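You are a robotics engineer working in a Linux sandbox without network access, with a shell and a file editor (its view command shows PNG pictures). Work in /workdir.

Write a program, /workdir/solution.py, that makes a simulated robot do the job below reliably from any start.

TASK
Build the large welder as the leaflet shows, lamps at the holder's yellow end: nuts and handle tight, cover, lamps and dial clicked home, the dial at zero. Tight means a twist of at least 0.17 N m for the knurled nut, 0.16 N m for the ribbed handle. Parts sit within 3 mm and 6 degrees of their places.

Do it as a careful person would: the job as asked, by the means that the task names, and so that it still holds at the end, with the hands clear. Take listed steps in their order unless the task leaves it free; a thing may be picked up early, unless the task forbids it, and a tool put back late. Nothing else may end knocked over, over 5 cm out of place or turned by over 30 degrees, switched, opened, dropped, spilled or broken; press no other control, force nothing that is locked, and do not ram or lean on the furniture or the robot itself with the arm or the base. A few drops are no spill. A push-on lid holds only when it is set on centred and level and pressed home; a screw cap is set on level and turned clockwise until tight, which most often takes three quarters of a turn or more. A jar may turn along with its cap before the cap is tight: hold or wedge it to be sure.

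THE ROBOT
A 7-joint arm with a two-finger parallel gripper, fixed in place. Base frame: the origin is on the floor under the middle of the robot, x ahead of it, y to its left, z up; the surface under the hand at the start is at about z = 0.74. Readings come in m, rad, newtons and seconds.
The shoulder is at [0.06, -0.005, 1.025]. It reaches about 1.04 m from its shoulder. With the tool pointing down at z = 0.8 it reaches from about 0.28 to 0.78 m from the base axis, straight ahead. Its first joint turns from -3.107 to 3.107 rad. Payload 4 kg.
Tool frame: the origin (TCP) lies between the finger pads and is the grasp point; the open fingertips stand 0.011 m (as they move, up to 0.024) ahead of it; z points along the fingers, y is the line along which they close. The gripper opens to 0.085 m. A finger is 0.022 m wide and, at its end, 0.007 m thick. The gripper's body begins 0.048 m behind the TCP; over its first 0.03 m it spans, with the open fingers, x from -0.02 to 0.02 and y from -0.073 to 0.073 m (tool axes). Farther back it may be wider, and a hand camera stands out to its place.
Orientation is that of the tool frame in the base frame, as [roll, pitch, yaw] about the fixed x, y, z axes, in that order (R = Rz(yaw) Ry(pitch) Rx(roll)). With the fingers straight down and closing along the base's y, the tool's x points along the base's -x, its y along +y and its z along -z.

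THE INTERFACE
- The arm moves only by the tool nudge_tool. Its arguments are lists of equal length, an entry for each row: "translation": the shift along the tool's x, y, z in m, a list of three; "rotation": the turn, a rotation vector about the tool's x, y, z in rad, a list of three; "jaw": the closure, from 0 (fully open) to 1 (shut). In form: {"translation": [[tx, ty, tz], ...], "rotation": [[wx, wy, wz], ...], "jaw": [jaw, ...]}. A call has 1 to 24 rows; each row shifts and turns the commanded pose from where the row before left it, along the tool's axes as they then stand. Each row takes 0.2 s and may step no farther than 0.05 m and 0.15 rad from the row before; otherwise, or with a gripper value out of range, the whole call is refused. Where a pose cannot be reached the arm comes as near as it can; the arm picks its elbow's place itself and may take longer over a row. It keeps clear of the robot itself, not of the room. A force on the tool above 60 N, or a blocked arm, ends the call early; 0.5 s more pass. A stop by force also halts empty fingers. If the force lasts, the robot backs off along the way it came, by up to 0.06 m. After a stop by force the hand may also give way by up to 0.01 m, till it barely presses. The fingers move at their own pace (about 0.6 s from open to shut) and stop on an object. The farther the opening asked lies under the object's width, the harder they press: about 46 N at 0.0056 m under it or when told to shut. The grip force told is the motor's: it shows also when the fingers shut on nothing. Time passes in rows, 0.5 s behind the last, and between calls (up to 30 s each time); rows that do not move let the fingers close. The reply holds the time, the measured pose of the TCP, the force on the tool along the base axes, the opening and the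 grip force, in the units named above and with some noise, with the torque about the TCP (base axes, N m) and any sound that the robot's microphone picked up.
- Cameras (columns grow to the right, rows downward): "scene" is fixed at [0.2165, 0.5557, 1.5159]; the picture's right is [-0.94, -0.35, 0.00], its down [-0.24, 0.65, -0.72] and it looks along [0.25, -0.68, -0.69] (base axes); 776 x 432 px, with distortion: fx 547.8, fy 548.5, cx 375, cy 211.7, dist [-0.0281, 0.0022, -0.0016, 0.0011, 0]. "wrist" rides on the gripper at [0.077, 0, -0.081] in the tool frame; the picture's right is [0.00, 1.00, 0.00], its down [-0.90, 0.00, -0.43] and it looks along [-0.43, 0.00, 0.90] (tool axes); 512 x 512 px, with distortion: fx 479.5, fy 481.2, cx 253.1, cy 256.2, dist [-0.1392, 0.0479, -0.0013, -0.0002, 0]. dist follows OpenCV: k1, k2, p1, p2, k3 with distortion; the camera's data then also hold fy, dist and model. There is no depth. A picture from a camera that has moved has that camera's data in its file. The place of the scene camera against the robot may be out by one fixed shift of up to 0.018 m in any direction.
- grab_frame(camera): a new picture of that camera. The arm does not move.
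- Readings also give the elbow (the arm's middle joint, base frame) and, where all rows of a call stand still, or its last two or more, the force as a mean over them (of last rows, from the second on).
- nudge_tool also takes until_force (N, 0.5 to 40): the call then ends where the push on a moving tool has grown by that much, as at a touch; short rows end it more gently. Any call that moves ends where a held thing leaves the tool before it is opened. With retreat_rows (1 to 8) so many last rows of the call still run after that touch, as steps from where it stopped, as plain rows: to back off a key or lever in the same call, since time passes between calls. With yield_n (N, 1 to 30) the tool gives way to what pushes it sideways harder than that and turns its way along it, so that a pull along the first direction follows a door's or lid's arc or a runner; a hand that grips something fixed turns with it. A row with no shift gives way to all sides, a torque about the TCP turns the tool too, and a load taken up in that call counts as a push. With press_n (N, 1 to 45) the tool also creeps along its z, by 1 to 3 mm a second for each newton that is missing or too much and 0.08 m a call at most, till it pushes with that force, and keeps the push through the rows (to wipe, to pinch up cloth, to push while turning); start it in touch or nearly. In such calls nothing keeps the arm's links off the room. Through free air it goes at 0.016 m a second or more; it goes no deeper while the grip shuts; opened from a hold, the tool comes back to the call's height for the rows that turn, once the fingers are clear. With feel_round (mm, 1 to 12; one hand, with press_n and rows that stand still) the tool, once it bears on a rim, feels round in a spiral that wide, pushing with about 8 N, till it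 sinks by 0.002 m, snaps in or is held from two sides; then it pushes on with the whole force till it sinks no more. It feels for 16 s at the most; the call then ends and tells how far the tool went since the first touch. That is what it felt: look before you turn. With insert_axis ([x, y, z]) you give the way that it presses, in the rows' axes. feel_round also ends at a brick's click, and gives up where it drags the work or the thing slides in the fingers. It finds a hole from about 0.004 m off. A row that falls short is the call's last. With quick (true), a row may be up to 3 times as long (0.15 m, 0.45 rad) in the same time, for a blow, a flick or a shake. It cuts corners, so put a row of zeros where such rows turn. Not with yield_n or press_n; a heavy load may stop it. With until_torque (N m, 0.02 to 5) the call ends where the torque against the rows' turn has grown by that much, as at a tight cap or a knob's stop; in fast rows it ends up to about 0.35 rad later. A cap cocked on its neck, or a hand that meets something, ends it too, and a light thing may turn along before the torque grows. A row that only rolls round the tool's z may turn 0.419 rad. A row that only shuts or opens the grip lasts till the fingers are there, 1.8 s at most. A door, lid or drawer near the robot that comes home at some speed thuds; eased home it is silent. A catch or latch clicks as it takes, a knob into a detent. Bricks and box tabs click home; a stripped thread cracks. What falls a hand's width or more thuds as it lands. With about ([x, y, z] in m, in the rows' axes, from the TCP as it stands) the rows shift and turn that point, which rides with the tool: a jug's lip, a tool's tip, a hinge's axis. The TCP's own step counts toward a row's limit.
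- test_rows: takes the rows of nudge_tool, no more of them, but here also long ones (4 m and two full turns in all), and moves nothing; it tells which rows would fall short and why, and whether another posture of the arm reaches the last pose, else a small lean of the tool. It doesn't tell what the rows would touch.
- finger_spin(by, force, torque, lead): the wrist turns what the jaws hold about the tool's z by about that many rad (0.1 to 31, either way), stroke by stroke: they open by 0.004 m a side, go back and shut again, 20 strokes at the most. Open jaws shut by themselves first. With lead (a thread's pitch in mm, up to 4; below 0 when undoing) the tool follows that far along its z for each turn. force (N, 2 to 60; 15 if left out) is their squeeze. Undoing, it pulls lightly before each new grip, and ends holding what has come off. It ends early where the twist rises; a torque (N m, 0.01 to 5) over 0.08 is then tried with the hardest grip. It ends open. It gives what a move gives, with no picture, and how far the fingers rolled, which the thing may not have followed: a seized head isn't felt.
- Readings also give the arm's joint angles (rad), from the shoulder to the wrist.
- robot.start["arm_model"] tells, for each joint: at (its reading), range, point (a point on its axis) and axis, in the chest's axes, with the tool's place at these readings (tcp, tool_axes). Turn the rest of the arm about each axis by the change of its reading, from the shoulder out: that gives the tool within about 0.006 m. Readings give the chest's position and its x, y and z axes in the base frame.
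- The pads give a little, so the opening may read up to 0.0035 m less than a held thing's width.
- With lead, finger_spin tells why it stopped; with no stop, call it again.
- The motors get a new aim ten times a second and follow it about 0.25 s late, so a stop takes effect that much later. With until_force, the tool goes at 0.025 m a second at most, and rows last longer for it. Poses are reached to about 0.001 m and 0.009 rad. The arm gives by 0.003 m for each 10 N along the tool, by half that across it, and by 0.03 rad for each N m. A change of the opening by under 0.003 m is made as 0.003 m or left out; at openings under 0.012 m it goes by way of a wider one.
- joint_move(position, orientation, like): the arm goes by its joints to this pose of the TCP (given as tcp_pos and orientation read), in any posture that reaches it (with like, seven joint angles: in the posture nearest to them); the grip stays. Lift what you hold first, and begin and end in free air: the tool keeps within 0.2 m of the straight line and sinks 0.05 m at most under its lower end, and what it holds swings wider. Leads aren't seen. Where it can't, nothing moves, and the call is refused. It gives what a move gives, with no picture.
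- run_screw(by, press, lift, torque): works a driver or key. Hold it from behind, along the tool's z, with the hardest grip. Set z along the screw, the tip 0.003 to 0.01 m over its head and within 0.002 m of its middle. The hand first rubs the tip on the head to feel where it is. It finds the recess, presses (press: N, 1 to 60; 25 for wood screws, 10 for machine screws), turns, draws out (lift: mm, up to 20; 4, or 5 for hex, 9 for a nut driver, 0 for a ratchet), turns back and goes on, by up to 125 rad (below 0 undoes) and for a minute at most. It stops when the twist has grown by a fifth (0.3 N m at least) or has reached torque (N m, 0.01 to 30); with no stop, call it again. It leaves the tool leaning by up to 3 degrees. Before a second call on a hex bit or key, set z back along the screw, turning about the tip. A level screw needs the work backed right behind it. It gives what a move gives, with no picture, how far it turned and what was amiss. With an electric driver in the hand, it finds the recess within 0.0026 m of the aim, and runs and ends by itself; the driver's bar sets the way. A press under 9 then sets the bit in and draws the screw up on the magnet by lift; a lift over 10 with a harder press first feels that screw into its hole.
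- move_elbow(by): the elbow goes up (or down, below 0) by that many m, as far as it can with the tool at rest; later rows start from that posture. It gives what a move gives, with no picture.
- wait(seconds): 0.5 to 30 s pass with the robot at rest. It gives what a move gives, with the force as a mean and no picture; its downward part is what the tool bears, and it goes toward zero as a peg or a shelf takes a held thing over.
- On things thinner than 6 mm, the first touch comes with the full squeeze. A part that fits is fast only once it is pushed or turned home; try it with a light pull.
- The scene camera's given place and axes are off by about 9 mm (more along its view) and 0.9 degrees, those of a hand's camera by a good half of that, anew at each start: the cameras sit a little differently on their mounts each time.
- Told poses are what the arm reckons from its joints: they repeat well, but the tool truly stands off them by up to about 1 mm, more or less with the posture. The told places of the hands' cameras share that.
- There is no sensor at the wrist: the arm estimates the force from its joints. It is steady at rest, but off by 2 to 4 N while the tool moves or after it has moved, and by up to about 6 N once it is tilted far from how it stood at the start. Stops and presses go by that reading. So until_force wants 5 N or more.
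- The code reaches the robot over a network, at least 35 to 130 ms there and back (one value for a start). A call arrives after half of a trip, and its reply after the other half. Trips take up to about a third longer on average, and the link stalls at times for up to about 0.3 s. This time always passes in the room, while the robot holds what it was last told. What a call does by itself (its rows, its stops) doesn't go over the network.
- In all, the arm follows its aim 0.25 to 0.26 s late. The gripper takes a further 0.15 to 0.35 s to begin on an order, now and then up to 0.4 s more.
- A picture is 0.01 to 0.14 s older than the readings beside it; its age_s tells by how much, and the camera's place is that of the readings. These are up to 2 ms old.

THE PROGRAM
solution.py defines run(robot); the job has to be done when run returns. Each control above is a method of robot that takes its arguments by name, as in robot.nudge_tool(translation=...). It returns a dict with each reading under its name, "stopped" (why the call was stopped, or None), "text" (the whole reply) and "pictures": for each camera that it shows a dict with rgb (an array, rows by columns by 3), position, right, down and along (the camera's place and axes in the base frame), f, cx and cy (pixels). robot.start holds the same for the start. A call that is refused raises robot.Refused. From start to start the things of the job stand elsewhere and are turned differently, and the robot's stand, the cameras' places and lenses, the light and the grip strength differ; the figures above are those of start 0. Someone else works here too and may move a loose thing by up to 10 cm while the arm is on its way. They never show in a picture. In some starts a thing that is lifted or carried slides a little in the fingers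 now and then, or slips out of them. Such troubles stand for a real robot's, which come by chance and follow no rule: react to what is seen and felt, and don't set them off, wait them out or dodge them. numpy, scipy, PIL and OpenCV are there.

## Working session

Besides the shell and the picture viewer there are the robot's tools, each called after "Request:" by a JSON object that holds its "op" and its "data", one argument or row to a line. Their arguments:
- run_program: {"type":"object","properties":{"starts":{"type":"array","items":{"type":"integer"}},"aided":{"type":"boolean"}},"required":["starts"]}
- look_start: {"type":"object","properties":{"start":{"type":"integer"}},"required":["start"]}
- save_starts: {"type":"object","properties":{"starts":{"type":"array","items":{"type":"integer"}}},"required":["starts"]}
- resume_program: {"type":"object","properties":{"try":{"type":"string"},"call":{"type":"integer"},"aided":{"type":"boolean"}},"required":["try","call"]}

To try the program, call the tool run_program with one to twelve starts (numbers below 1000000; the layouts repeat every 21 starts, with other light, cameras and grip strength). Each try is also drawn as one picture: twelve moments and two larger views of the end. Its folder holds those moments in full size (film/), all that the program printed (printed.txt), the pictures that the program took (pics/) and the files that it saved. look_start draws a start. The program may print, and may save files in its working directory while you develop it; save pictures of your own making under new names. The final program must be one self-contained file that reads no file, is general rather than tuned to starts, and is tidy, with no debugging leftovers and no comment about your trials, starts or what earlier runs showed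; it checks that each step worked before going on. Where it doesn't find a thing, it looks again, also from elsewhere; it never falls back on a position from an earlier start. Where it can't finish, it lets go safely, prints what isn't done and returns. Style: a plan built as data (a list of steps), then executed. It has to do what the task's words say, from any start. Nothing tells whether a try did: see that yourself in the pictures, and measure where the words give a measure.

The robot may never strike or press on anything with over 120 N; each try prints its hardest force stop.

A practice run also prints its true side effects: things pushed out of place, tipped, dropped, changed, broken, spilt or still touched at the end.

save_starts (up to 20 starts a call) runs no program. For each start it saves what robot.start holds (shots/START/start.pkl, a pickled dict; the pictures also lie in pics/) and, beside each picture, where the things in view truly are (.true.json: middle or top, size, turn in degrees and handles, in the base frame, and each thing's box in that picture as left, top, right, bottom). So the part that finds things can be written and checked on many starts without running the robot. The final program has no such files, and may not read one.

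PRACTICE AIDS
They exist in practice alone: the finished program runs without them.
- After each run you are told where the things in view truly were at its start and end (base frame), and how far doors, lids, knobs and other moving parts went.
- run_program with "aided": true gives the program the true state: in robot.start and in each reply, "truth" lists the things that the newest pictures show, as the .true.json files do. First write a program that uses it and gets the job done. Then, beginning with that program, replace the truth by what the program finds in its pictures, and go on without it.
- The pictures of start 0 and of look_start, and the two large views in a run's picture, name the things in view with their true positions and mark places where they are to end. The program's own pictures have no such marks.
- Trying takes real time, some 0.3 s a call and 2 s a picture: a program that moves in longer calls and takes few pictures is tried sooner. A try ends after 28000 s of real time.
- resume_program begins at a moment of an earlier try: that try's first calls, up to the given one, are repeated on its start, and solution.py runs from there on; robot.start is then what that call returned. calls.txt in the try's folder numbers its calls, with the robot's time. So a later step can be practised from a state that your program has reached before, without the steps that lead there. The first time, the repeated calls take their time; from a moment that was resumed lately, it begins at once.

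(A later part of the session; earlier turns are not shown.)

Request:
{"op": "run_program", "data": {
  "starts": [24,25,27,29,32,34,35,40,44,52,54,59],
  "aided": true
}}

```text
start 24: the program ran to its end; ended at 2137 s after 514 calls; force stops 0; side effects: none; picture: runs/021_start24/film.png
truly, at the start (base frame, m): large heating plate middle [0.585, 0.025, 0.805], turned -90.0 degrees; cartridge heater middle [0.465, -0.164, 0.772], turned 46.0 degrees; cartridge heater middle [0.449, 0.268, 0.772], turned 16.0 degrees; temperature probe middle [0.355, -0.045, 0.764], turned -162.0 degrees; ceramic spacer middle [0.745, 0.006, 0.752], turned -49.0 degrees; short spacer middle [0.574, 0.18, 0.747], turned -78.0 degrees; ceramic spacer middle [0.52, -0.049, 0.752], turned 161.0 degrees; short spacer middle [0.365, -0.184, 0.747], turned -130.0 degrees; heat shield middle [0.465, 0.054, 0.747], turned 158.0 degrees; mounting flange middle [0.465, -0.374, 0.747], turned -158.0 degrees; long-spindle thermostat middle [0.615, -0.472, 0.759], turned 35.0 degrees; finned cooler middle [0.46, -0.238, 0.748], turned -170.0 degrees; knurled nut middle [0.442, -0.457, 0.746], turned -81.0 degrees; knurled nut middle [0.66, -0.542, 0.746], turned -84.0 degrees; large welder cover middle [0.692, -0.351, 0.76], turned -71.0 degrees; red panel lamp middle [0.753, -0.039, 0.748], turned -42.0 degrees
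truly, at the end (base frame, m): large heating plate middle [0.55, -0.19, 0.813], turned -90.0 degrees; ceramic spacer middle [0.55, -0.245, 0.83], turned -30.0 degrees; heat shield middle [0.55, -0.189, 0.836], turned 91.0 degrees; mounting flange middle [0.55, -0.189, 0.865], turned -91.0 degrees; long-spindle thermostat middle [0.615, -0.472, 0.759], turned 35.0 degrees; finned cooler middle [0.41, -0.271, 0.748], turned -150.0 degrees; knurled nut middle [0.55, -0.133, 0.872], turned 71.0 degrees; knurled nut middle [0.66, -0.542, 0.746], turned -84.0 degrees; large welder cover middle [0.692, -0.351, 0.76], turned -71.0 degrees; red panel lamp middle [0.753, -0.039, 0.748], turned -42.0 degrees; white panel lamp middle [0.47, 0.172, 0.748], turned 90.0 degrees; heat dial middle [0.801, -0.448, 0.748], turned 150.0 degrees; ribbed handle middle [0.685, -0.599, 0.757], turned 164.0 degrees
Stopped: the first nut isn't fast. Not done: first nut, second nut, thermostat, cooler, cover, dial, white lamp, red lamp, handle.

start 25: the program ran to its end; ended at 1973 s after 477 calls; force stops 0; side effects: none; picture: runs/021_start25/film.png
truly, at the start (base frame, m): large heating plate middle [0.563, 0.02, 0.805], turned -85.0 degrees; cartridge heater middle [0.726, 0.125, 0.772], turned -83.0 degrees; cartridge heater middle [0.58, -0.18, 0.778], turned 136.0 degrees; temperature probe middle [0.457, 0.057, 0.764], turned 99.0 degrees; ceramic spacer middle [0.574, -0.104, 0.752], turned 40.0 degrees; short spacer middle [0.658, -0.216, 0.747], turned -16.0 degrees; ceramic spacer middle [0.396, -0.062, 0.752], turned 81.0 degrees; short spacer middle [0.495, -0.024, 0.747], turned 61.0 degrees; heat shield middle [0.385, -0.208, 0.747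], turned -25.0 degrees; mounting flange middle [0.378, -0.38, 0.747], turned -64.0 degrees; long-spindle thermostat middle [0.672, -0.321, 0.759], turned -118.0 degrees; finned cooler middle [0.498, -0.511, 0.748], turned -165.0 degrees; knurled nut middle [0.584, -0.581, 0.746], turned -152.0 degrees; knurled nut middle [0.519, -0.453, 0.746], turned 10.0 degrees; large welder cover middle [0.635, -0.438, 0.76], turned -88.0 degrees; red panel lamp middle [0.705, -0.165, 0.748], turned 116.0 degrees
truly, at the end (base frame, m): large heating plate middle [0.55, -0.24, 0.813], turned -90.0 degrees; ceramic spacer middle [0.55, -0.296, 0.83], turned -31.0 degrees; heat shield middle [0.55, -0.24, 0.836], turned -90.0 degrees; mounting flange middle [0.55, -0.24, 0.865], turned -90.0 degrees; long-spindle thermostat middle [0.672, -0.321, 0.759], turned -118.0 degrees; finned cooler middle [0.498, -0.511, 0.748], turned -165.0 degrees; knurled nut middle [0.549, -0.183, 0.872], turned -25.0 degrees; knurled nut middle [0.519, -0.453, 0.746], turned 10.0 degrees; large welder cover middle [0.635, -0.438, 0.76], turned -88.0 degrees; red panel lamp middle [0.705, -0.165, 0.748], turned 116.0 degrees; white panel lamp middle [0.675, -0.241, 0.748], turned -92.0 degrees; heat dial middle [0.75, -0.479, 0.748], turned 81.0 degrees; ribbed handle middle [0.671, -0.597, 0.757], turned 74.0 degrees
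Stopped: the first nut isn't fast. Not done: first nut, second nut, thermostat, cooler, cover, dial, white lamp, red lamp, handle.

start 27: the program ran to its end; ended at 1517 s after 671 calls; force stops 0; side effects: none; picture: runs/021_start27/film.png
truly, at the start (base frame, m): large heating plate middle [0.534, 0.123, 0.805], turned -114.0 degrees; cartridge heater middle [0.649, 0.243, 0.772], turned -178.0 degrees; cartridge heater middle [0.62, -0.189, 0.772], turned 103.0 degrees; temperature probe middle [0.48, -0.145, 0.764], turned 33.0 degrees; ceramic spacer middle [0.584, 0.268, 0.752], turned 38.0 degrees; short spacer middle [0.623, -0.123, 0.747], turned 18.0 degrees; ceramic spacer middle [0.557, 0.005, 0.752], turned -1.0 degrees; short spacer middle [0.612, 0.031, 0.747], turned -136.0 degrees; heat shield middle [0.366, 0.139, 0.747], turned 123.0 degrees; mounting flange middle [0.402, -0.582, 0.747], turned -128.0 degrees; long-spindle thermostat middle [0.683, -0.172, 0.759], turned 118.0 degrees; finned cooler middle [0.481, -0.265, 0.748], turned -132.0 degrees; knurled nut middle [0.443, -0.383, 0.746], turned 54.0 degrees; knurled nut middle [0.376, -0.357, 0.746], turned 168.0 degrees; large welder cover middle [0.61, -0.389, 0.76], turned -51.0 degrees; red panel lamp middle [0.733, 0.062, 0.748], turned 148.0 degrees
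truly, at the end (base frame, m): large heating plate middle [0.55, -0.14, 0.813], turned 90.0 degrees; ceramic spacer middle [0.55, -0.084, 0.83], turned -39.0 degrees; heat shield middle [0.549, -0.14, 0.836], turned 89.0 degrees; mounting flange middle [0.55, -0.139, 0.865], turned -89.0 degrees; large welder cover middle [0.55, -0.139, 0.886], turned -89.0 degrees; red panel lamp middle [0.563, -0.08, 0.896], turned 31.0 degrees; white panel lamp middle [0.535, -0.081, 0.896], turned -79.0 degrees; heat dial middle [0.549, -0.112, 0.902], turned -87.0 degrees; ribbed handle middle [0.714, -0.619, 0.757], turned -35.0 degrees
Stopped: the handle can't be gripped where it is. Not done: handle.

start 29: the program ran to its end; ended at 1520 s after 648 calls; force stops 0; side effects: none; picture: runs/021_start29/film.png
truly, at the start (base frame, m): large heating plate middle [0.585, -0.025, 0.805], turned -90.0 degrees; cartridge heater middle [0.541, -0.096, 0.772], turned 172.0 degrees; cartridge heater middle [0.479, -0.253, 0.772], turned -114.0 degrees; temperature probe middle [0.581, -0.195, 0.77], turned -167.0 degrees; ceramic spacer middle [0.618, 0.104, 0.752], turned 7.0 degrees; short spacer middle [0.625, 0.041, 0.747], turned 80.0 degrees; ceramic spacer middle [0.41, 0.032, 0.752], turned -6.0 degrees; short spacer middle [0.548, -0.034, 0.747], turned 173.0 degrees; heat shield middle [0.392, -0.109, 0.747], turned -45.0 degrees; mounting flange middle [0.312, -0.544, 0.747], turned 79.0 degrees; long-spindle thermostat middle [0.413, -0.442, 0.759], turned -170.0 degrees; finned cooler middle [0.707, -0.687, 0.748], turned -51.0 degrees; knurled nut middle [0.613, -0.501, 0.746], turned 179.0 degrees; knurled nut middle [0.443, -0.601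, 0.746], turned -24.0 degrees; large welder cover middle [0.602, -0.4, 0.76], turned -13.0 degrees; red panel lamp middle [0.734, -0.088, 0.748], turned 124.0 degrees
truly, at the end (base frame, m): large heating plate middle [0.55, -0.24, 0.813], turned -89.0 degrees; ceramic spacer middle [0.55, -0.184, 0.83], turned -65.0 degrees; heat shield middle [0.55, -0.24, 0.836], turned -90.0 degrees; mounting flange middle [0.55, -0.24, 0.865], turned -89.0 degrees; large welder cover middle [0.55, -0.24, 0.886], turned -89.0 degrees; red panel lamp middle [0.563, -0.18, 0.896], turned 11.0 degrees; white panel lamp middle [0.535, -0.181, 0.896], turned 39.0 degrees; heat dial middle [0.55, -0.213, 0.902], turned -88.0 degrees; ribbed handle middle [0.551, -0.264, 0.941], turned -146.0 degrees

start 32: the program ran to its end; ended at 2437 s after 563 calls; force stops 0; side effects: none; picture: runs/021_start32/film.png
truly, at the start (base frame, m): large heating plate middle [0.567, 0.024, 0.805], turned -89.0 degrees; cartridge heater middle [0.604, -0.188, 0.772], turned 52.0 degrees; cartridge heater middle [0.726, 0.028, 0.772], turned -99.0 degrees; temperature probe middle [0.589, 0.133, 0.764], turned 76.0 degrees; ceramic spacer middle [0.353, -0.103, 0.752], turned -150.0 degrees; short spacer middle [0.684, 0.183, 0.747], turned -5.0 degrees; ceramic spacer middle [0.723, -0.037, 0.752], turned -159.0 degrees; short spacer middle [0.46, 0.079, 0.747], turned -31.0 degrees; heat shield middle [0.419, 0.005, 0.747], turned -2.0 degrees; mounting flange middle [0.438, -0.399, 0.747], turned -163.0 degrees; long-spindle thermostat middle [0.446, -0.118, 0.759], turned 176.0 degrees; finned cooler middle [0.417, -0.179, 0.748], turned -70.0 degrees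; knurled nut middle [0.495, -0.48, 0.746], turned -109.0 degrees; knurled nut middle [0.553, -0.591, 0.746], turned 68.0 degrees; large welder cover middle [0.678, -0.302, 0.76], turned -117.0 degrees; red panel lamp middle [0.626, -0.087, 0.748], turned -87.0 degrees
truly, at the end (base frame, m): large heating plate middle [0.55, -0.191, 0.813], turned -91.0 degrees; ceramic spacer middle [0.551, -0.135, 0.83], turned -179.0 degrees; short spacer middle [0.551, -0.135, 0.851], turned -59.0 degrees; heat shield middle [0.55, -0.191, 0.836], turned -90.0 degrees; mounting flange middle [0.55, -0.192, 0.865], turned -90.0 degrees; long-spindle thermostat middle [0.446, -0.118, 0.759], turned 176.0 degrees; finned cooler middle [0.417, -0.179, 0.748], turned -70.0 degrees; knurled nut middle [0.549, -0.247, 0.872], turned 145.0 degrees; knurled nut middle [0.551, -0.135, 0.872], turned 85.0 degrees; large welder cover middle [0.678, -0.302, 0.76], turned -117.0 degrees; red panel lamp middle [0.626, -0.087, 0.748], turned -87.0 degrees; white panel lamp middle [0.755, -0.111, 0.748], turned -1.0 degrees; heat dial middle [0.691, -0.492, 0.748], turned 46.0 degrees; ribbed handle middle [0.604, -0.448, 0.757], turned 38.0 degrees
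Stopped: the second nut isn't fast. Not done: second nut, thermostat, cooler, cover, dial, white lamp, red lamp, handle.

start 34: the program ran to its end; ended at 1490 s after 636 calls; force stops 0; side effects: none; picture: runs/021_start34/film.png
truly, at the start (base frame, m): large heating plate middle [0.578, 0.137, 0.805], turned -80.0 degrees; cartridge heater middle [0.498, 0.258, 0.772], turned -141.0 degrees; cartridge heater middle [0.702, -0.107, 0.772], turned 159.0 degrees; temperature probe middle [0.485, 0.2, 0.764], turned 172.0 degrees; ceramic spacer middle [0.461, 0.037, 0.752], turned 70.0 degrees; short spacer middle [0.522, 0.202, 0.747], turned 174.0 degrees; ceramic spacer middle [0.646, 0.159, 0.752], turned -80.0 degrees; short spacer middle [0.645, -0.1, 0.747], turned 141.0 degrees; heat shield middle [0.408, -0.074, 0.747], turned -70.0 degrees; mounting flange middle [0.491, -0.547, 0.747], turned 164.0 degrees; long-spindle thermostat middle [0.645, -0.487, 0.759], turned -58.0 degrees; finned cooler middle [0.402, -0.236, 0.748], turned 132.0 degrees; knurled nut middle [0.407, -0.383, 0.746], turned -2.0 degrees; knurled nut middle [0.514, -0.349, 0.746], turned 147.0 degrees; large welder cover middle [0.62, -0.223, 0.76], turned -93.0 degrees; red panel lamp middle [0.633, 0.071, 0.748], turned -72.0 degrees
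truly, at the end (base frame, m): large heating plate middle [0.549, -0.09, 0.813], turned -90.0 degrees; ceramic spacer middle [0.55, -0.033, 0.83], turned 11.0 degrees; heat shield middle [0.55, -0.089, 0.836], turned -90.0 degrees; mounting flange middle [0.55, -0.09, 0.865], turned -89.0 degrees; large welder cover middle [0.55, -0.09, 0.886], turned -89.0 degrees; red panel lamp middle [0.562, -0.031, 0.896], turned 24.0 degrees; white panel lamp middle [0.534, -0.031, 0.896], turned -37.0 degrees; heat dial middle [0.549, -0.063, 0.902], turned -87.0 degrees; ribbed handle middle [0.55, -0.114, 0.941], turned -74.0 degrees

start 35: the program ran to its end; ended at 1699 s after 708 calls; force stops 0; side effects: none; picture: runs/021_start35/film.png
truly, at the start (base frame, m): large heating plate middle [0.578, 0.087, 0.805], turned -85.0 degrees; cartridge heater middle [0.364, 0.213, 0.772], turned 36.0 degrees; cartridge heater middle [0.778, 0.1, 0.772], turned -79.0 degrees; temperature probe middle [0.682, 0.268, 0.764], turned 55.0 degrees; ceramic spacer middle [0.635, 0.213, 0.752], turned -81.0 degrees; short spacer middle [0.455, 0.119, 0.747], turned -94.0 degrees; ceramic spacer middle [0.427, 0.254, 0.752], turned -7.0 degrees; short spacer middle [0.523, 0.193, 0.747], turned -168.0 degrees; heat shield middle [0.432, -0.02, 0.747], turned -124.0 degrees; mounting flange middle [0.447, -0.277, 0.747], turned -48.0 degrees; long-spindle thermostat middle [0.461, -0.123, 0.759], turned 7.0 degrees; finned cooler middle [0.338, -0.451, 0.748], turned 89.0 degrees; knurled nut middle [0.544, -0.575, 0.746], turned 119.0 degrees; knurled nut middle [0.41, -0.477, 0.746], turned 21.0 degrees; large welder cover middle [0.664, -0.34,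 0.76], turned 98.0 degrees; red panel lamp middle [0.637, 0.028, 0.748], turned -93.0 degrees
truly, at the end (base frame, m): large heating plate middle [0.55, -0.14, 0.813], turned -89.0 degrees; ceramic spacer middle [0.55, -0.083, 0.83], turned -97.0 degrees; heat shield middle [0.551, -0.139, 0.836], turned 91.0 degrees; mounting flange middle [0.55, -0.14, 0.865], turned -88.0 degrees; large welder cover middle [0.55, -0.14, 0.886], turned -88.0 degrees; red panel lamp middle [0.563, -0.081, 0.896], turned 53.0 degrees; white panel lamp middle [0.535, -0.082, 0.896], turned -38.0 degrees; heat dial middle [0.549, -0.113, 0.902], turned -90.0 degrees; ribbed handle middle [0.551, -0.164, 0.941], turned -56.0 degrees

start 40: the program ran to its end; ended at 1640 s after 698 calls; force stops 0; side effects: none; picture: runs/021_start40/film.png
truly, at the start (base frame, m): large heating plate middle [0.617, 0.1, 0.805], turned -114.0 degrees; cartridge heater middle [0.703, 0.252, 0.772], turned -71.0 degrees; cartridge heater middle [0.68, -0.146, 0.772], turned -93.0 degrees; temperature probe middle [0.501, -0.113, 0.764], turned 141.0 degrees; ceramic spacer middle [0.781, 0.112, 0.752], turned 89.0 degrees; short spacer middle [0.507, 0.015, 0.747], turned -138.0 degrees; ceramic spacer middle [0.535, 0.076, 0.752], turned -156.0 degrees; short spacer middle [0.76, 0.304, 0.747], turned -64.0 degrees; heat shield middle [0.373, 0.021, 0.747], turned -84.0 degrees; mounting flange middle [0.439, -0.192, 0.747], turned -90.0 degrees; long-spindle thermostat middle [0.744, -0.148, 0.759], turned 143.0 degrees; finned cooler middle [0.751, -0.306, 0.748], turned 29.0 degrees; knurled nut middle [0.454, -0.438, 0.746], turned -76.0 degrees; knurled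 nut middle [0.423, -0.51, 0.746], turned -34.0 degrees; large welder cover middle [0.56, -0.311, 0.76], turned 64.0 degrees; red panel lamp middle [0.756, -0.008, 0.748], turned -167.0 degrees
truly, at the end (base frame, m): large heating plate middle [0.6, -0.089, 0.813], turned -89.0 degrees; ceramic spacer middle [0.599, -0.034, 0.83], turned 146.0 degrees; heat shield middle [0.599, -0.089, 0.836], turned -89.0 degrees; mounting flange middle [0.601, -0.089, 0.865], turned -90.0 degrees; large welder cover middle [0.601, -0.089, 0.886], turned -90.0 degrees; red panel lamp middle [0.615, -0.03, 0.896], turned 79.0 degrees; white panel lamp middle [0.587, -0.03, 0.896], turned -80.0 degrees; heat dial middle [0.601, -0.062, 0.902], turned -89.0 degrees; ribbed handle middle [0.601, -0.113, 0.941], turned 33.0 degrees

start 44: the program ran to its end; ended at 1581 s after 686 calls; force stops 0; side effects: none; picture: runs/021_start44/film.png
truly, at the start (base frame, m): large heating plate middle [0.652, 0.112, 0.805], turned -97.0 degrees; cartridge heater middle [0.439, 0.001, 0.772], turned -133.0 degrees; cartridge heater middle [0.56, 0.283, 0.772], turned 108.0 degrees; temperature probe middle [0.761, -0.171, 0.764], turned 70.0 degrees; ceramic spacer middle [0.666, -0.076, 0.752], turned -6.0 degrees; short spacer middle [0.586, 0.06, 0.747], turned -109.0 degrees; ceramic spacer middle [0.41, 0.052, 0.752], turned -142.0 degrees; short spacer middle [0.865, 0.223, 0.747], turned -90.0 degrees; heat shield middle [0.524, 0.028, 0.747], turned -99.0 degrees; mounting flange middle [0.469, -0.323, 0.747], turned -145.0 degrees; long-spindle thermostat middle [0.349, -0.415, 0.759], turned 134.0 degrees; finned cooler middle [0.747, -0.472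, 0.748], turned -65.0 degrees; knurled nut middle [0.512, -0.505, 0.746], turned 40.0 degrees; knurled nut middle [0.583, -0.529, 0.746], turned 20.0 degrees; large welder cover middle [0.669, -0.312, 0.76], turned -104.0 degrees; red panel lamp middle [0.725, 0.012, 0.766], turned -90.0 degrees
truly, at the end (base frame, m): large heating plate middle [0.6, -0.14, 0.813], turned -89.0 degrees; ceramic spacer middle [0.601, -0.195, 0.83], turned -47.0 degrees; heat shield middle [0.601, -0.138, 0.836], turned -89.0 degrees; mounting flange middle [0.6, -0.14, 0.865], turned -88.0 degrees; large welder cover middle [0.6, -0.14, 0.886], turned -88.0 degrees; red panel lamp middle [0.612, -0.08, 0.896], turned -73.0 degrees; white panel lamp middle [0.584, -0.081, 0.896], turned -77.0 degrees; heat dial middle [0.599, -0.113, 0.902], turned -90.0 degrees; ribbed handle middle [0.601, -0.164, 0.941], turned -134.0 degrees

start 52: the program ran to its end; ended at 1536 s after 660 calls; force stops 0; side effects: none; picture: runs/021_start52/film.png
truly, at the start (base frame, m): large heating plate middle [0.581, 0.064, 0.805], turned -91.0 degrees; cartridge heater middle [0.636, -0.089, 0.772], turned -35.0 degrees; cartridge heater middle [0.578, 0.248, 0.772], turned 63.0 degrees; temperature probe middle [0.449, 0.163, 0.764], turned 100.0 degrees; ceramic spacer middle [0.674, 0.218, 0.752], turned 150.0 degrees; short spacer middle [0.627, 0.072, 0.747], turned 3.0 degrees; ceramic spacer middle [0.735, 0.224, 0.752], turned -90.0 degrees; short spacer middle [0.793, 0.144, 0.747], turned -25.0 degrees; heat shield middle [0.468, 0.055, 0.747], turned -42.0 degrees; mounting flange middle [0.391, -0.294, 0.747], turned 56.0 degrees; long-spindle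 thermostat middle [0.425, -0.166, 0.759], turned -63.0 degrees; finned cooler middle [0.866, -0.475, 0.748], turned 54.0 degrees; knurled nut middle [0.487, -0.54, 0.746], turned 161.0 degrees; knurled nut middle [0.519, -0.319, 0.746], turned 78.0 degrees; large welder cover middle [0.63, -0.283, 0.76], turned -125.0 degrees; red panel lamp middle [0.648, 0.003, 0.748], turned -98.0 degrees
truly, at the end (base frame, m): large heating plate middle [0.55, -0.14, 0.813], turned -89.0 degrees; ceramic spacer middle [0.55, -0.083, 0.83], turned -166.0 degrees; heat shield middle [0.55, -0.139, 0.836], turned -90.0 degrees; mounting flange middle [0.55, -0.14, 0.865], turned -90.0 degrees; large welder cover middle [0.55, -0.14, 0.886], turned -90.0 degrees; red panel lamp middle [0.564, -0.081, 0.896], turned 37.0 degrees; white panel lamp middle [0.536, -0.081, 0.896], turned -38.0 degrees; heat dial middle [0.55, -0.113, 0.902], turned -89.0 degrees; ribbed handle middle [0.55, -0.164, 0.941], turned 119.0 degrees

start 54: the program ran to its end; ended at 1665 s after 723 calls; force stops 0; side effects: none; picture: runs/021_start54/film.png
truly, at the start (base frame, m): large heating plate middle [0.611, -0.035, 0.805], turned -76.0 degrees; cartridge heater middle [0.733, 0.113, 0.772], turned 78.0 degrees; cartridge heater middle [0.583, 0.086, 0.772], turned -150.0 degrees; temperature probe middle [0.686, -0.207, 0.764], turned -7.0 degrees; ceramic spacer middle [0.534, -0.024, 0.752], turned -31.0 degrees; short spacer middle [0.768, 0.007, 0.747], turned -147.0 degrees; ceramic spacer middle [0.779, -0.086, 0.752], turned 176.0 degrees; short spacer middle [0.532, -0.147, 0.747], turned -180.0 degrees; heat shield middle [0.473, 0.13, 0.747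], turned -126.0 degrees; mounting flange middle [0.423, -0.176, 0.747], turned -44.0 degrees; long-spindle thermostat middle [0.718, -0.276, 0.759], turned 101.0 degrees; finned cooler middle [0.396, -0.499, 0.748], turned 59.0 degrees; knurled nut middle [0.493, -0.614, 0.746], turned 175.0 degrees; knurled nut middle [0.449, -0.574, 0.746], turned -62.0 degrees; large welder cover middle [0.611, -0.455, 0.76], turned -52.0 degrees; red panel lamp middle [0.689, -0.061, 0.748], turned 166.0 degrees
truly, at the end (base frame, m): large heating plate middle [0.6, -0.239, 0.813], turned -90.0 degrees; ceramic spacer middle [0.601, -0.183, 0.83], turned -63.0 degrees; heat shield middle [0.601, -0.239, 0.836], turned 90.0 degrees; mounting flange middle [0.6, -0.239, 0.865], turned -89.0 degrees; large welder cover middle [0.6, -0.239, 0.886], turned -89.0 degrees; red panel lamp middle [0.689, -0.061, 0.748], turned 166.0 degrees; white panel lamp middle [0.52, -0.019, 0.748], turned 150.0 degrees; heat dial middle [0.6, -0.212, 0.902], turned -89.0 degrees; ribbed handle middle [0.684, -0.577, 0.757], turned 9.0 degrees
Stopped: no way to grip the part was found. Not done: white lamp, red lamp, handle.

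start 59: the program ran to its end; ended at 1530 s after 656 calls; force stops 0; side effects: none; picture: runs/021_start59/film.png
truly, at the start (base frame, m): large heating plate middle [0.665, -0.002, 0.805], turned -89.0 degrees; cartridge heater middle [0.67, 0.129, 0.772], turned -159.0 degrees; cartridge heater middle [0.817, 0.099, 0.772], turned -44.0 degrees; temperature probe middle [0.472, 0.011, 0.764], turned -73.0 degrees; ceramic spacer middle [0.522, -0.061, 0.752], turned -41.0 degrees; short spacer middle [0.761, -0.15, 0.747], turned -45.0 degrees; ceramic spacer middle [0.573, 0.04, 0.752], turned 131.0 degrees; short spacer middle [0.729, 0.174, 0.747], turned -81.0 degrees; heat shield middle [0.478, -0.232, 0.747], turned -88.0 degrees; mounting flange middle [0.467, -0.476, 0.747], turned -75.0 degrees; long-spindle thermostat middle [0.369, -0.288, 0.759], turned 130.0 degrees; finned cooler middle [0.712, -0.214, 0.748], turned 78.0 degrees; knurled nut middle [0.584, -0.472, 0.746], turned -18.0 degrees; knurled nut middle [0.591, -0.556, 0.746], turned -4.0 degrees; large welder cover middle [0.722, -0.343, 0.76], turned -117.0 degrees; red panel lamp middle [0.725, -0.038, 0.766], turned -90.0 degrees
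truly, at the end (base frame, m): large heating plate middle [0.6, -0.191, 0.813], turned -90.0 degrees; ceramic spacer middle [0.6, -0.134, 0.83], turned 71.0 degrees; heat shield middle [0.6, -0.19, 0.836], turned -90.0 degrees; mounting flange middle [0.6, -0.19, 0.865], turned -89.0 degrees; large welder cover middle [0.6, -0.19, 0.886], turned -89.0 degrees; red panel lamp middle [0.613, -0.131, 0.896], turned -73.0 degrees; white panel lamp middle [0.585, -0.132, 0.896], turned -63.0 degrees; heat dial middle [0.6, -0.163, 0.902], turned -88.0 degrees; ribbed handle middle [0.601, -0.214, 0.941], turned 124.0 degrees
```

```bash
cd /workdir; cp -r src src_021; cd dev; export OMP_NUM_THREADS=1 OPENBLAS_NUM_THREADS=1; python3 s.py 021 | cut -c1-200
```

```text
24: stage sought sought stage <firshortspace> stop !277 the hand was stopped on its way; sought <firnut> stop !372 the hand was stopped on its way; sought stop stop stop stop stop stop stop !420 the f
25: <plate> slid? <firnut> stage stop !304 the hand was stopped on its way; sought stage stage !383 the first nut isn't fast; stop stop stop stop stop stop stop !414 the first nut isn't fast; stop sto
27: stage <heatshiel> slid? <thermo> felt <cooler> felt <dial> stop !466 the hand was stopped on its way; sought sought stage <whitelamp> stage <redlamp> stage sought <handle> stage stop !637 the hand
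29: <secnut> stage <thermo> felt <cooler> slid? felt felt <whitelamp> stage <redlamp> stage <handle> stage END@end t1520 cpu170
32: <firnut> stage stop !303 the hand was stopped on its way; sought stage <secnut> stop !371 the hand was stopped on its way; sought stage stop !411 the hand was stopped on its way; sought stage stop
34: <thermo> felt <whitelamp> stage <redlamp> stage <handle> stage stage END@end t1490 cpu158
35: <flange> slid? <firnut> stage <thermo> felt <cooler> stop !448 the hand was stopped on its way; sought sought <cover> slid? <dial> sought <whitelamp> stage sought <redlamp> stage slid? sought <han
40: <firceramspace> sought <thermo> felt <cooler> felt felt slid? felt !424 the cooler doesn't go in; <dial> !526 the dial isn't in its place; <whitelamp> stage <redlamp> stage sought <handle> stage E
44: <secceramspace> !177 the ceramic spacer has moved; sought <heatshiel> slid? <firnut> stage <thermo> felt <cooler> slid? felt felt felt !456 the cooler doesn't go in; <whitelamp> stage <handle> sta
52: <probe> stop !84 the hand was stopped on its way; <secnut> slid? <thermo> felt <cooler> stage <whitelamp> stage sought <redlamp> stage <handle> stage END@end t1536 cpu157
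54: <secceramspace> sought <heatshiel> stop !214 the hand was stopped on its way; sought <firnut> stage <thermo> felt <cooler> felt <whitelamp> stage slid? stage sought stage stage stage stage stage s
59: <flange> stop !277  flange slipped out of the fingers; sought <firnut> stage <thermo> felt <whitelamp> stage <handle> stage stage END@end t1530 cpu166
```

```bash
cd /workdir; for s in 24 25; do echo "--- $s"; awk '/== first nut/{f=1} f' runs/021_start$s/log.txt | cut -c1-210 | head -45; done
```

```text
--- 24
 360  590 == first nut cpu 100 [-0.42, 0.76, -0.2, 1.04, 0.18, 1.51, 0.24]
 364  596   seen knurled nut (442.2 -457.3 746.1) yaw 0.0 lean 0.0 s 0.85 [-0.2 -0.1 0.2 | 0 0 0] 
 366  598   last 0.99 e0.79 [-0.1 -0.1 0.0 | 0 0 0] lean 0
 369  603   gripped 20.7/21.8 46N [0.2 -0.3 -0.2 | -6 -1 2]
 370  603   hand [-0.2 -0.1 0.0 | 0 0 0] skew [ 0.5  0.  -0.7] e 0.77
 372  606   STOP stopped in row 4: the held thing left the tool; the commanded pose is  [-108.9 -323.5 10.9 | -2 -7 -527] [-1.2  0.2 -0.3]
 372  606   TROUBLE the hand was stopped on its way
 378  616   seen knurled nut (441.4 -456.8 744.9) yaw 0.0 lean 0.0 s 0.02 [-0.3 0.1 -1.1 | 0 0 0] 
 378  616   SOUGHT knurled nut (472.3 -429.0 745.7) yaw 0.0 lean 0.0 s 0.84
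 382  622   seen knurled nut (471.9 -429.3 746.3) yaw 0.0 lean 0.0 s 0.83 [-0.4 -0.3 0.4 | 0 0 0] 
 386  627   seen knurled nut (472.3 -429.3 746.6) yaw 0.0 lean 0.0 s 0.86 [0.4 -0.0 0.7 | 0 0 0] 
 388  629   last 0.97 e0.78 [-0.2 0.3 0.0 | 0 0 0] lean 0
 391  634   gripped 21.1/21.8 45N [0.4 -0.5 -0.8 | 3 0 0]
 392  634   hand [-0.0 -0.1 0.0 | -0 -0 -0] skew [ 0.6  0.  -0.8] e 0.77
 395  640   hand [-0.0 -0.0 -0.0  e 0.78
 395  640   base [0.0 -0.0 0.0 | 0 -0 -0]  arm [0.4 -0.1 -0.3 | -2 -3 -3]
 397  641   hand [-0.0 -0.0 0.0  e 0.77
 397  641   base [0.0 -0.0 0.0 | 0 -0 0]  arm [0.5 -0.4 -0.1 | -1 -3 -2]
 399  645   down 1.2 [0.8 -0.0 1.2 | -4 -2 -2] [-0.9 -0.2  4.5]
 401  708   spin 16.057  0.8969 [0.03, -0.16, -0.03]
 402  779   spin 15.708  0.8972 [0.21, 0.01, 0.07]
 403  850   spin 15.708  0.8977 [0.1, 0.04, 0.04]
 404  920   spin 15.708  0.8978 [0.22, 0.0, 0.09]
 405  992   spin 15.708  0.8976 [0.0, -0.09, 0.19]
 406 1063   spin 15.708  0.8982 [0.28, 0.09, 0.14]
 409 1068   EXTRA out of reach, approached as far as the arm can row 5 (row 5: joint 6, 7 at its end (1 is at the shoulder); short by 0.001 m and 0.07 rad)
 409 1068   STOP  [29.0 51.6 -17.2 | -499 188 1850] [ 0.8 -0.6 -1.4]
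 410 1069   EXTRA out of reach, approached as far as the arm can row 1 (row 1: joint 6, 7 at its end (1 is at the shoulder); short by 0.02 m and 0.0 rad)
 410 1069   STOP  [-1.5 -0.5 -137.2 | 1 0 9] [-0.8  0.2 -2.8]
 411 1070   EXTRA out of reach, approached as far as the arm can row 1 (row 1: joint 6, 7 at its end (1 is at the shoulder); short by 0.023 m and 0.0 rad)
 411 1070   STOP  [-1.2 0.0 -126.5 | 3 -4 2] [ 1.2 -0.5 -0.9]
 412 1071   EXTRA out of reach, approached as far as the arm can row 1 (row 1: joint 6, 7 at its end (1 is at the shoulder); short by 0.022 m and 0.0 rad)
 412 1071   STOP  [-2.0 -0.7 -115.7 | -1 -3 7] [ 0.  -0.9 -1.1]
 413 1072   EXTRA out of reach, approached as far as the arm can row 1 (row 1: joint 6, 7 at its end (1 is at the shoulder); short by 0.029 m and 0.0 rad)
 413 1072   STOP  [-0.8 -0.2 -106.6 | -2 -1 2] [ 0.5 -0.1 -1.9]
 414 1072   EXTRA out of reach, approached as far as the arm can row 1 (row 1: joint 6, 7 at its end (1 is at the shoulder); short by 0.024 m and 0.0 rad)
 414 1072   STOP  [-2.0 -0.7 -95.8 | -3 -6 8] [-0.1 -0.6 -2.2]
 415 1073   EXTRA out of reach, approached as far as the arm can row 1 (row 1: joint 6, 7 at its end (1 is at the shoulder); short by 0.022 m and 0.0 rad)
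 415 1073   STOP  [-1.4 -0.2 -85.3 | -2 -1 -0] [-0.2  0.5 -1. ]
 415 1073   UNWIND [ 0.4  1.2  2.1  1.5 -1.3  2.1 -3.1]
 420 1087   rebase plate [-0.9 0.8 0.0 | -0 -0 -3]
 420 1087   rebase flange [-0.4 0.4 0.0 | -0 0 -12]
 420 1087   check [77.  81.1] [-0.5 0.0 0.6 | -0 -0 0]
 420 1087   TROUBLE the first nut isn't fast
 425 1100   seen knurled nut (549.8 -132.3 871.7) yaw -89.9 lean 0.0 s 0.80 [0.2 -0.1 -0.2 | -0 0 0] 
--- 25
 292  452 == first nut cpu 68 [-0.51, 0.81, -0.24, 0.94, 0.22, 1.56, 0.3]
 296  457   seen knurled nut (584.4 -580.9 746.2) yaw 0.0 lean 0.0 s 0.89 [-0.1 0.2 0.2 | 0 0 0] 
 296  457   STAGE knurled nut (410.0 -320.2 746.0) yaw -30.0 lean 0.0 s 0.00 
 298  461   last 0.90 e0.75 [0.1 0.3 0.0 | 0 0 0] lean 15
 301  466   gripped 20.8/21.8 47N [0.6 -0.0 -0.4 | -3 2 1]
 302  466   hand [-0.2 -0.1 0.0 | 0 0 -0] skew [ 0.5  0.  -0.7] e 0.79
 304  471   STOP stopped in row 12: the held thing left the tool; the commanded pose is [-0.0 0.7 9.9 | 2 1 -3] [ 0.1  0.  -1.2]
 304  471   TROUBLE the hand was stopped on its way
 310  480   seen knurled nut (411.1 -321.0 746.4) yaw 0.0 lean 0.0 s 0.11 [1.1 -1.5 0.4 | 0 0 0] 
 310  480   SOUGHT knurled nut (421.5 -332.9 750.0) yaw 142.8 lean 90.1 s 0.82
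 314  487   seen knurled nut (421.9 -333.0 750.9) yaw 143.1 lean 92.8 s 0.71 [0.4 -0.0 0.6 | -28 -37 4] [68.4 65.4]
 318  492   seen knurled nut (421.8 -333.1 750.9) yaw 143.3 lean 92.4 s 0.73 [-0.1 -0.1 -0.0 | 4 6 3] [71.5 68.3]
 318  492   STAGE knurled nut (410.0 -320.2 750.9) yaw 180.0 lean 90.0 s 0.00 
 320  501   last 1.18 e0.79 [0.2 0.2 0.2 | 12 16 -17] lean 2
 323  506   gripped 22.0/21.8 47N [0.4 -0.0 0.1 | 2 -5 -2]
 324  506   hand [0.0 -0.0 0.0 | 0 0 -0] skew [ 0.  0. -0.] e 0.80
 327  510   hand [-0.0 -0.0 0.0  e 0.78
 329  514   down 0.0 [0.4 -0.3 0.0 | 3 -5 2] [-1.5  1.5  2.2]
 336  524   seen knurled nut (410.4 -320.4 750.5) yaw -180.0 lean 92.5 s 0.85 [-0.1 -0.0 0.1 | 0 -39 -1] [84.6 81.2]
 336  524   STAGE knurled nut (410.0 -320.2 746.0) yaw 60.0 lean 0.0 s 0.00 
 338  530   last 0.96 e0.81 [-1.0 -0.2 -0.3 | -0 30 11] lean 33
 341  535   gripped 22.0/21.8 47N [0.0 0.2 -0.3 | -1 -0 -5]
 342  535   hand [0.2 0.0 0.0 | -0 -0 -0] skew [-0.1 -0.   0.2] e 0.79
 346  544   hand [0.2 0.0 -0.1  e 0.77
 348  547   down 1.3 [-0.4 0.0 1.3 | 3 2 -0] [-0.4  2.5  6.7]
 357  568   seen knurled nut (409.8 -320.1 746.2) yaw 60.0 lean 0.2 s 0.89 [0.3 0.0 0.1 | -0 -0 -0] 
 359  570   last 0.95 e0.79 [-0.2 0.1 0.0 | 0 0 0] lean 0
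 362  574   gripped 22.0/21.8 46N [-0.0 0.2 -0.1 | -0 0 0]
 363  574   hand [-0.5 -0.0 0.0 | 0 0 0] skew [ 0.9  0.  -1.1] e 0.79
 366  579   hand [-0.0 -0.0 -0.1  e 0.81
 366  579   base [-0.0 0.0 0.0 | -0 0 0]  arm [0.4 -0.3 -0.2 | -3 -1 -2]
 368  580   hand [-0.0 -0.0 -0.0  e 0.81
 368  580   base [0.0 -0.0 0.0 | -0 0 0]  arm [0.4 -0.2 -0.3 | -1 3 -2]
 370  584   down 0.9 [0.6 0.1 0.9 | -1 2 -1] [-1.1  0.7  4.3]
 372  656   spin 16.057  0.8995 [0.21, 0.21, 0.07]
 373  727   spin 15.708  0.9 [0.24, 0.04, -0.01]
 374  782   spin 9.425 the grip shut on nothing 0.9031 [0.16, 0.07, -0.12]
 375  784   spin 0.0 the jaws are shut, and hold nothing 0.9031 [0.18, 0.08, -0.11]
 376  787   spin 0.0 the jaws are shut, and hold nothing 0.9031 [0.19, 0.07, -0.11]
 377  789   spin 0.0 the jaws are shut, and hold nothing 0.9031 [0.18, 0.08, -0.1]
 383  796   rebase plate [-0.4 0.1 0.0 | 0 0 -12]
 383  796   rebase flange [-0.9 1.4 0.0 | 0 -0 1]
 383  796   check [80.3 82.1] [-0.7 -0.0 0.7 | 0 0 0]
 383  796   TROUBLE the first nut isn't fast
 388  809   seen knurled nut (550.9 -182.9 872.4) yaw -90.7 lean 0.0 s 0.82 [0.4 0.1 0.4 | 0 -0 0] 
```

```bash
cd /workdir; for s in 24 25 27 29 32 34 35 40 44 52 54 59; do echo "--- $s"; awk '/== first nut/{f=1} /== thermostat/{f=0} f' runs/021_start$s/log.txt | grep -E "spin|down|check|==" | grep -v "^ *[0-9]* *[0-9]* *stopped" | cut -c1-150 | head -16; done
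```

```text
--- 24
 360  590 == first nut cpu 100 [-0.42, 0.76, -0.2, 1.04, 0.18, 1.51, 0.24]
 399  645   down 1.2 [0.8 -0.0 1.2 | -4 -2 -2] [-0.9 -0.2  4.5]
 401  708   spin 16.057  0.8969 [0.03, -0.16, -0.03]
 402  779   spin 15.708  0.8972 [0.21, 0.01, 0.07]
 403  850   spin 15.708  0.8977 [0.1, 0.04, 0.04]
 404  920   spin 15.708  0.8978 [0.22, 0.0, 0.09]
 405  992   spin 15.708  0.8976 [0.0, -0.09, 0.19]
 406 1063   spin 15.708  0.8982 [0.28, 0.09, 0.14]
 420 1087   check [77.  81.1] [-0.5 0.0 0.6 | -0 -0 0]
 432 1175   spin 16.057  0.8966 [-0.03, 0.04, -0.05]
 433 1246   spin 15.708  0.8977 [0.26, -0.15, 0.15]
 434 1318   spin 15.708  0.8979 [0.17, 0.15, 0.13]
 435 1389   spin 15.708  0.8995 [-0.08, 0.15, -0.02]
 436 1453   spin 12.566  0.9006 [0.27, 0.15, 0.15]
 437 1455   spin 0.0 the jaws are shut, and hold nothing 0.9028 [-0.03, 0.11, 0.12]
 451 1479   check [78.4 79.7] [-0.4 0.9 0.7 | -0 0 0]
--- 25
 292  452 == first nut cpu 68 [-0.51, 0.81, -0.24, 0.94, 0.22, 1.56, 0.3]
 329  514   down 0.0 [0.4 -0.3 0.0 | 3 -5 2] [-1.5  1.5  2.2]
 348  547   down 1.3 [-0.4 0.0 1.3 | 3 2 -0] [-0.4  2.5  6.7]
 370  584   down 0.9 [0.6 0.1 0.9 | -1 2 -1] [-1.1  0.7  4.3]
 372  656   spin 16.057  0.8995 [0.21, 0.21, 0.07]
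 373  727   spin 15.708  0.9 [0.24, 0.04, -0.01]
 374  782   spin 9.425 the grip shut on nothing 0.9031 [0.16, 0.07, -0.12]
 375  784   spin 0.0 the jaws are shut, and hold nothing 0.9031 [0.18, 0.08, -0.11]
 376  787   spin 0.0 the jaws are shut, and hold nothing 0.9031 [0.19, 0.07, -0.11]
 377  789   spin 0.0 the jaws are shut, and hold nothing 0.9031 [0.18, 0.08, -0.1]
 383  796   check [80.3 82.1] [-0.7 -0.0 0.7 | 0 0 0]
 395  885   spin 16.057  0.8981 [0.38, -0.02, 0.02]
 396  955   spin 15.708  0.8991 [0.43, -0.02, -0.02]
 397 1027   spin 15.708  0.8999 [0.13, -0.1, -0.06]
 398 1090   spin 12.566  0.8995 [0.27, -0.22, 0.0]
 399 1161   spin 15.708  0.9004 [0.05, -0.14, 0.14]
--- 27
 310  495 == first nut cpu 90 [-0.27, 0.71, -0.05, 1.12, 0.07, 1.46, 0.22]
 329  521   down 5.8 [0.8 0.3 5.8 | 1 2 -1] [-0.4 -0.9  0.9]
 331  583   spin 16.057  0.8977 [-0.05, 0.01, -0.02]
 332  654   spin 15.708  0.8963 [0.1, -0.19, -0.1]
 333  692   spin 5.62 the twist at the wrist rose to the torque asked for 0.8967 [0.26, -0.31, -0.03]
 339  703   check [77.8 80. ] [-0.2 0.2 0.4 | -0 0 -0]
 339  703 == second nut cpu 92 [-0.19, 0.7, 0.12, 1.11, -0.04, 1.48, 0.3]
 357  728   down 5.9 [1.0 -0.3 5.9 | -2 1 -3] [-0.3 -0.1 -0.1]
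 359  790   spin 16.057  0.8967 [0.04, 0.04, -0.17]
 360  862   spin 15.882  0.8979 [0.14, -0.32, -0.23]
 361  901   spin 5.445 the twist at the wrist rose to the torque asked for 0.8975 [0.16, 0.01, -0.13]
 367  912   check [72.8 81.8] [0.2 -0.7 -0.2 | -0 0 -0]
--- 29
 292  454 == first nut cpu 75 [-0.38, 0.8, 0.07, 0.94, 0.01, 1.55, 0.43]
 310  479   down 5.7 [0.1 0.2 5.7 | 1 -0 -2] [0.  1.3 0.9]
 312  541   spin 16.057  0.8977 [0.11, -0.14, -0.02]
 313  612   spin 15.708  0.8966 [-0.05, -0.14, 0.05]
 314  652   spin 5.986 the twist at the wrist rose to the torque asked for 0.8969 [0.13, 0.07, 0.06]
 321  663   check [73.  76.5] [-0.3 -0.6 -0.1 | 0 0 -0]
 321  663 == second nut cpu 77 [-0.38, 0.79, 0.06, 0.94, 0.02, 1.55, 0.43]
 336  687   down -0.1 [0.3 -0.7 -0.1 | 0 2 1] [0.6 2.  1.4]
 356  712   down 5.8 [-0.3 0.1 5.8 | 2 -4 1] [ 1.3  0.6 -0.7]
 358  774   spin 15.882  0.8982 [-0.21, -0.13, 0.02]
 359  844   spin 15.708  0.8971 [0.14, 0.35, 0.1]
 360  893   spin 6.493 the twist at the wrist rose to the torque asked for 0.8973 [-0.04, 0.11, -0.05]
 366  901   check [69.  78.7] [0.1 -0.9 0.1 | 0 0 0]
--- 32
 291  446 == first nut cpu 68 [-0.39, 0.75, -0.14, 1.05, 0.13, 1.5, 0.27]
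 328  498   down -0.2 [0.3 -0.1 -0.2 | -1 -2 -2] [1.1 1.4 1.7]
 349  527   down 5.9 [0.5 0.4 5.9 | -1 0 -2] [ 0.1  0.3 -0.5]
 351  589   spin 16.057  0.8973 [-0.21, 0.02, -0.14]
 352  660   spin 15.708  0.8964 [-0.14, 0.1, -0.15]
 353  698   spin 5.62 the twist at the wrist rose to the torque asked for 0.8969 [0.03, 0.0, -0.13]
 359  708   check [78.2 82.1] [-0.1 0.4 0.3 | 0 -0 0]
 359  708 == second nut cpu 74 [-0.28, 0.74, 0.11, 1.04, -0.02, 1.51, 0.37]
 396  770   down -0.1 [0.7 -0.0 -0.1 | 0 2 -1] [-1.2 -0.1  3.4]
 436  837   down 1.3 [0.2 -0.5 1.3 | 4 -0 2] [-2.7  1.6  5.9]
 456  868   down 0.9 [-0.0 -0.2 0.9 | 2 -6 -1] [-0.4  2.3  5.6]
 458  930   spin 16.057  0.8963 [-0.15, -0.06, 0.16]
 459 1000   spin 15.533  0.8972 [-0.11, 0.22, 0.05]
 460 1070   spin 15.708  0.8984 [-0.06, -0.16, -0.11]
 461 1140   spin 15.708  0.9007 [-0.1, 0.03, 0.19]
 462 1142   spin 0.0 the grip shut on nothing 0.9046 [-0.19, -0.12, 0.05]
--- 34
 290  460 == first nut cpu 69 [-0.08, 0.68, 0.16, 1.16, -0.06, 1.45, 0.22]
 308  486   down 5.9 [0.6 0.1 5.9 | -0 -5 -2] [1.3 1.1 2.8]
 310  548   spin 16.232  0.8972 [-0.11, -0.02, 0.14]
 311  619   spin 15.708  0.8967 [-0.02, -0.03, 0.19]
 312  657   spin 5.62 the twist at the wrist rose to the torque asked for 0.8966 [0.27, 0.08, 0.11]
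 318  667   check [78.3 80.8] [-0.1 -0.1 0.4 | -0 -0 -0]
 318  667 == second nut cpu 71 [-0.1, 0.68, 0.11, 1.16, -0.04, 1.46, 0.2]
 336  692   down 5.9 [-0.2 -0.0 5.9 | 0 -0 1] [1.6 0.7 1.8]
 338  753   spin 16.057  0.8972 [-0.08, -0.1, 0.24]
 339  824   spin 15.708  0.8968 [-0.24, -0.01, 0.04]
 340  863   spin 5.637 the twist at the wrist rose to the torque asked for 0.8967 [-0.18, 0.16, 0.27]
 346  874   check [76.9 80.7] [0.1 -0.6 -0.2 | 0 -0 -0]
--- 35
 331  528 == first nut cpu 73 [-0.19, 0.71, 0.12, 1.12, -0.04, 1.47, 0.29]
 346  552   down -0.5 [0.3 -0.4 -0.5 | 2 1 1] [-0.8  1.2  2. ]
 366  581   down 5.8 [0.0 0.1 5.8 | -2 0 -2] [-0.5  0.4  0.7]
 368  643   spin 16.057  0.8984 [-0.06, 0.23, -0.06]
 369  714   spin 15.708  0.8972 [-0.09, 0.11, -0.07]
 370  753   spin 5.62 the twist at the wrist rose to the torque asked for 0.8975 [0.0, 0.16, -0.11]
 376  763   check [71.6 78.8] [-0.2 -0.6 0.9 | -0 0 0]
 376  763 == second nut cpu 76 [-0.19, 0.7, 0.12, 1.11, -0.03, 1.48, 0.29]
 395  792   down 6.1 [-0.4 -0.1 6.1 | -2 -2 -2] [-0.2  0.6  1. ]
 397  854   spin 16.057  0.8975 [-0.05, 0.52, -0.12]
 398  930   spin 15.708  0.8975 [-0.32, 0.31, -0.09]
 399  969   spin 5.62 the twist at the wrist rose to the torque asked for 0.8969 [0.05, 0.3, -0.07]
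 405  980   check [60.1 78.5] [0.6 -0.9 0.6 | -0 0 -0]
--- 40
 295  468 == first nut cpu 77 [-0.13, 0.82, 0.04, 0.9, -0.0, 1.58, 0.16]
 313  494   down 5.8 [0.6 -0.3 5.8 | -2 -5 1] [-1.4  2.5  1.5]
 315  557   spin 16.057  0.8972 [-0.36, 0.07, -0.03]
 316  628   spin 15.708  0.8961 [-0.15, -0.06, -0.07]
 317  667   spin 5.62 the twist at the wrist rose to the torque asked for 0.8966 [-0.29, 0.01, -0.18]
 323  677   check [78.6 79.1] [-0.3 -0.5 -0.3 | 0 -0 -0]
 323  677 == second nut cpu 79 [-0.13, 0.81, 0.04, 0.91, -0.0, 1.58, 0.17]
 341  702   down 6.1 [0.4 -0.1 6.1 | 0 -0 0] [-0.5  1.7  0.6]
 343  764   spin 15.882  0.8976 [-0.46, 0.15, -0.11]
 344  834   spin 15.708  0.8968 [-0.31, 0.01, 0.0]
 345  883   spin 6.301 the twist at the wrist rose to the torque asked for 0.8975 [-0.34, -0.07, -0.03]
 351  890   check [77.2 78.5] [-0.4 0.2 0.4 | -0 0 0]
--- 44
 307  476 == first nut cpu 74 [-0.27, 0.85, -0.1, 0.84, 0.11, 1.6, 0.19]
 322  499   down -0.4 [0.7 -0.1 -0.4 | -5 -1 -2] [ 0.6 -0.4 -0.3]
 342  525   down 5.7 [1.3 0.3 5.7 | -1 -2 7] [-1.3  0.3  1.3]
 344  587   spin 15.882  0.8978 [-0.03, 0.06, 0.0]
 345  658   spin 15.708  0.8965 [-0.21, 0.02, 0.12]
 346  705   spin 6.301 the twist at the wrist rose to the torque asked for 0.8971 [-0.14, -0.16, 0.15]
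 352  712   check [76.4 77. ] [-0.4 -0.4 -0.2 | -0 0 -0]
 352  712 == second nut cpu 78 [-0.22, 0.84, 0.02, 0.84, 0.02, 1.61, 0.23]
 370  737   down 5.7 [-0.2 0.3 5.7 | -1 2 -1] [-0.9 -0.4  0.5]
 372  799   spin 15.882  0.8974 [0.07, 0.22, 0.04]
 373  870   spin 15.708  0.8968 [-0.09, -0.11, 0.06]
 374  909   spin 5.62 the twist at the wrist rose to the torque asked for 0.8965 [0.1, 0.0, 0.06]
 380  918   check [77.7 79.8] [0.0 -1.1 0.6 | 0 -0 0]
--- 52
 315  486 == first nut cpu 66 [-0.33, 0.72, -0.18, 1.11, 0.15, 1.47, 0.16]
 333  511   down 5.8 [0.5 0.4 5.8 | -1 6 3] [-3.5  2.7  1. ]
 335  573   spin 16.057  0.898 [0.07, -0.25, 0.08]
 336  643   spin 15.708  0.8977 [0.12, -0.1, 0.03]
 337  683   spin 5.62 the twist at the wrist rose to the torque asked for 0.8976 [0.2, -0.09, 0.08]
 343  693   check [78.1 79.8] [-0.2 -0.2 0.3 | 0 0 -0]
 343  693 == second nut cpu 68 [-0.18, 0.7, 0.13, 1.12, -0.04, 1.48, 0.29]
 364  741   down 5.6 [0.6 0.4 5.6 | -5 -6 0] [0.  0.5 1.9]
 366  802   spin 16.057  0.8981 [0.15, -0.14, -0.07]
 367  873   spin 15.708  0.8979 [0.4, -0.07, 0.09]
 368  912   spin 5.62 the twist at the wrist rose to the torque asked for 0.8981 [0.32, -0.06, -0.16]
 374  922   check [76.3 80.9] [0.6 -1.1 0.2 | 0 0 0]
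--- 54
 321  508 == first nut cpu 68 [-0.41, 0.95, -0.12, 0.64, 0.14, 1.7, 0.35]
 336  532   down -1.1 [0.3 -0.6 -1.1 | 5 -1 -2] [1.8 0.7 1.6]
 356  560   down 5.8 [-0.9 0.2 5.8 | -2 -2 1] [1.2 1.2 0.8]
 358  622   spin 15.882  0.8968 [0.05, 0.13, -0.08]
 359  692   spin 15.708  0.8958 [-0.01, 0.14, -0.03]
 360  731   spin 5.62 the twist at the wrist rose to the torque asked for 0.8962 [0.1, 0.24, 0.06]
 367  742   check [72.5 75.6] [-0.1 0.0 0.9 | -0 0 0]
 367  742 == second nut cpu 71 [-0.37, 0.94, 0.01, 0.64, 0.04, 1.71, 0.39]
 384  766   down 3.4 [0.0 0.0 3.4 | -0 2 1] [-1.   0.6  8.4]
 386  827   spin 15.708  0.8961 [0.04, 0.13, -0.02]
 387  898   spin 15.708  0.8958 [-0.17, 0.37, -0.14]
 388  945   spin 6.301 the twist at the wrist rose to the torque asked for 0.8966 [0.11, 0.23, -0.01]
 394  953   check [69.1 76.8] [-0.0 -0.3 0.8 | -0 0 -0]
--- 59
 311  490 == first nut cpu 76 [-0.37, 0.89, -0.19, 0.77, 0.18, 1.64, 0.24]
 326  523   down -0.2 [0.6 -0.2 -0.2 | 1 -1 -2] [ 0.  -1.3  1.2]
 346  553   down 5.9 [0.7 0.0 5.9 | -1 4 0] [-1.6 -0.9  1.4]
 348  615   spin 15.882  0.8975 [0.11, 0.24, -0.11]
 349  685   spin 15.708  0.8964 [0.05, -0.22, -0.1]
 350  725   spin 5.864 the twist at the wrist rose to the torque asked for 0.8969 [0.03, 0.08, 0.05]
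 356  736   check [76.2 77.1] [-0.1 -0.1 0.1 | 0 0 -0]
 356  736 == second nut cpu 89 [-0.29, 0.88, 0.05, 0.76, 0.0, 1.65, 0.32]
 374  760   down 5.9 [0.6 -0.1 5.9 | 2 1 -1] [-2.4 -1.5  0.6]
 376  822   spin 15.708  0.8982 [-0.03, 0.18, -0.09]
 377  893   spin 15.708  0.8966 [0.13, 0.23, -0.09]
 378  941   spin 6.51 the twist at the wrist rose to the torque asked for 0.8969 [-0.02, -0.05, -0.1]
 384  949   check [64.4 72.2] [-0.2 -0.3 0.4 | 0 0 -0]
```

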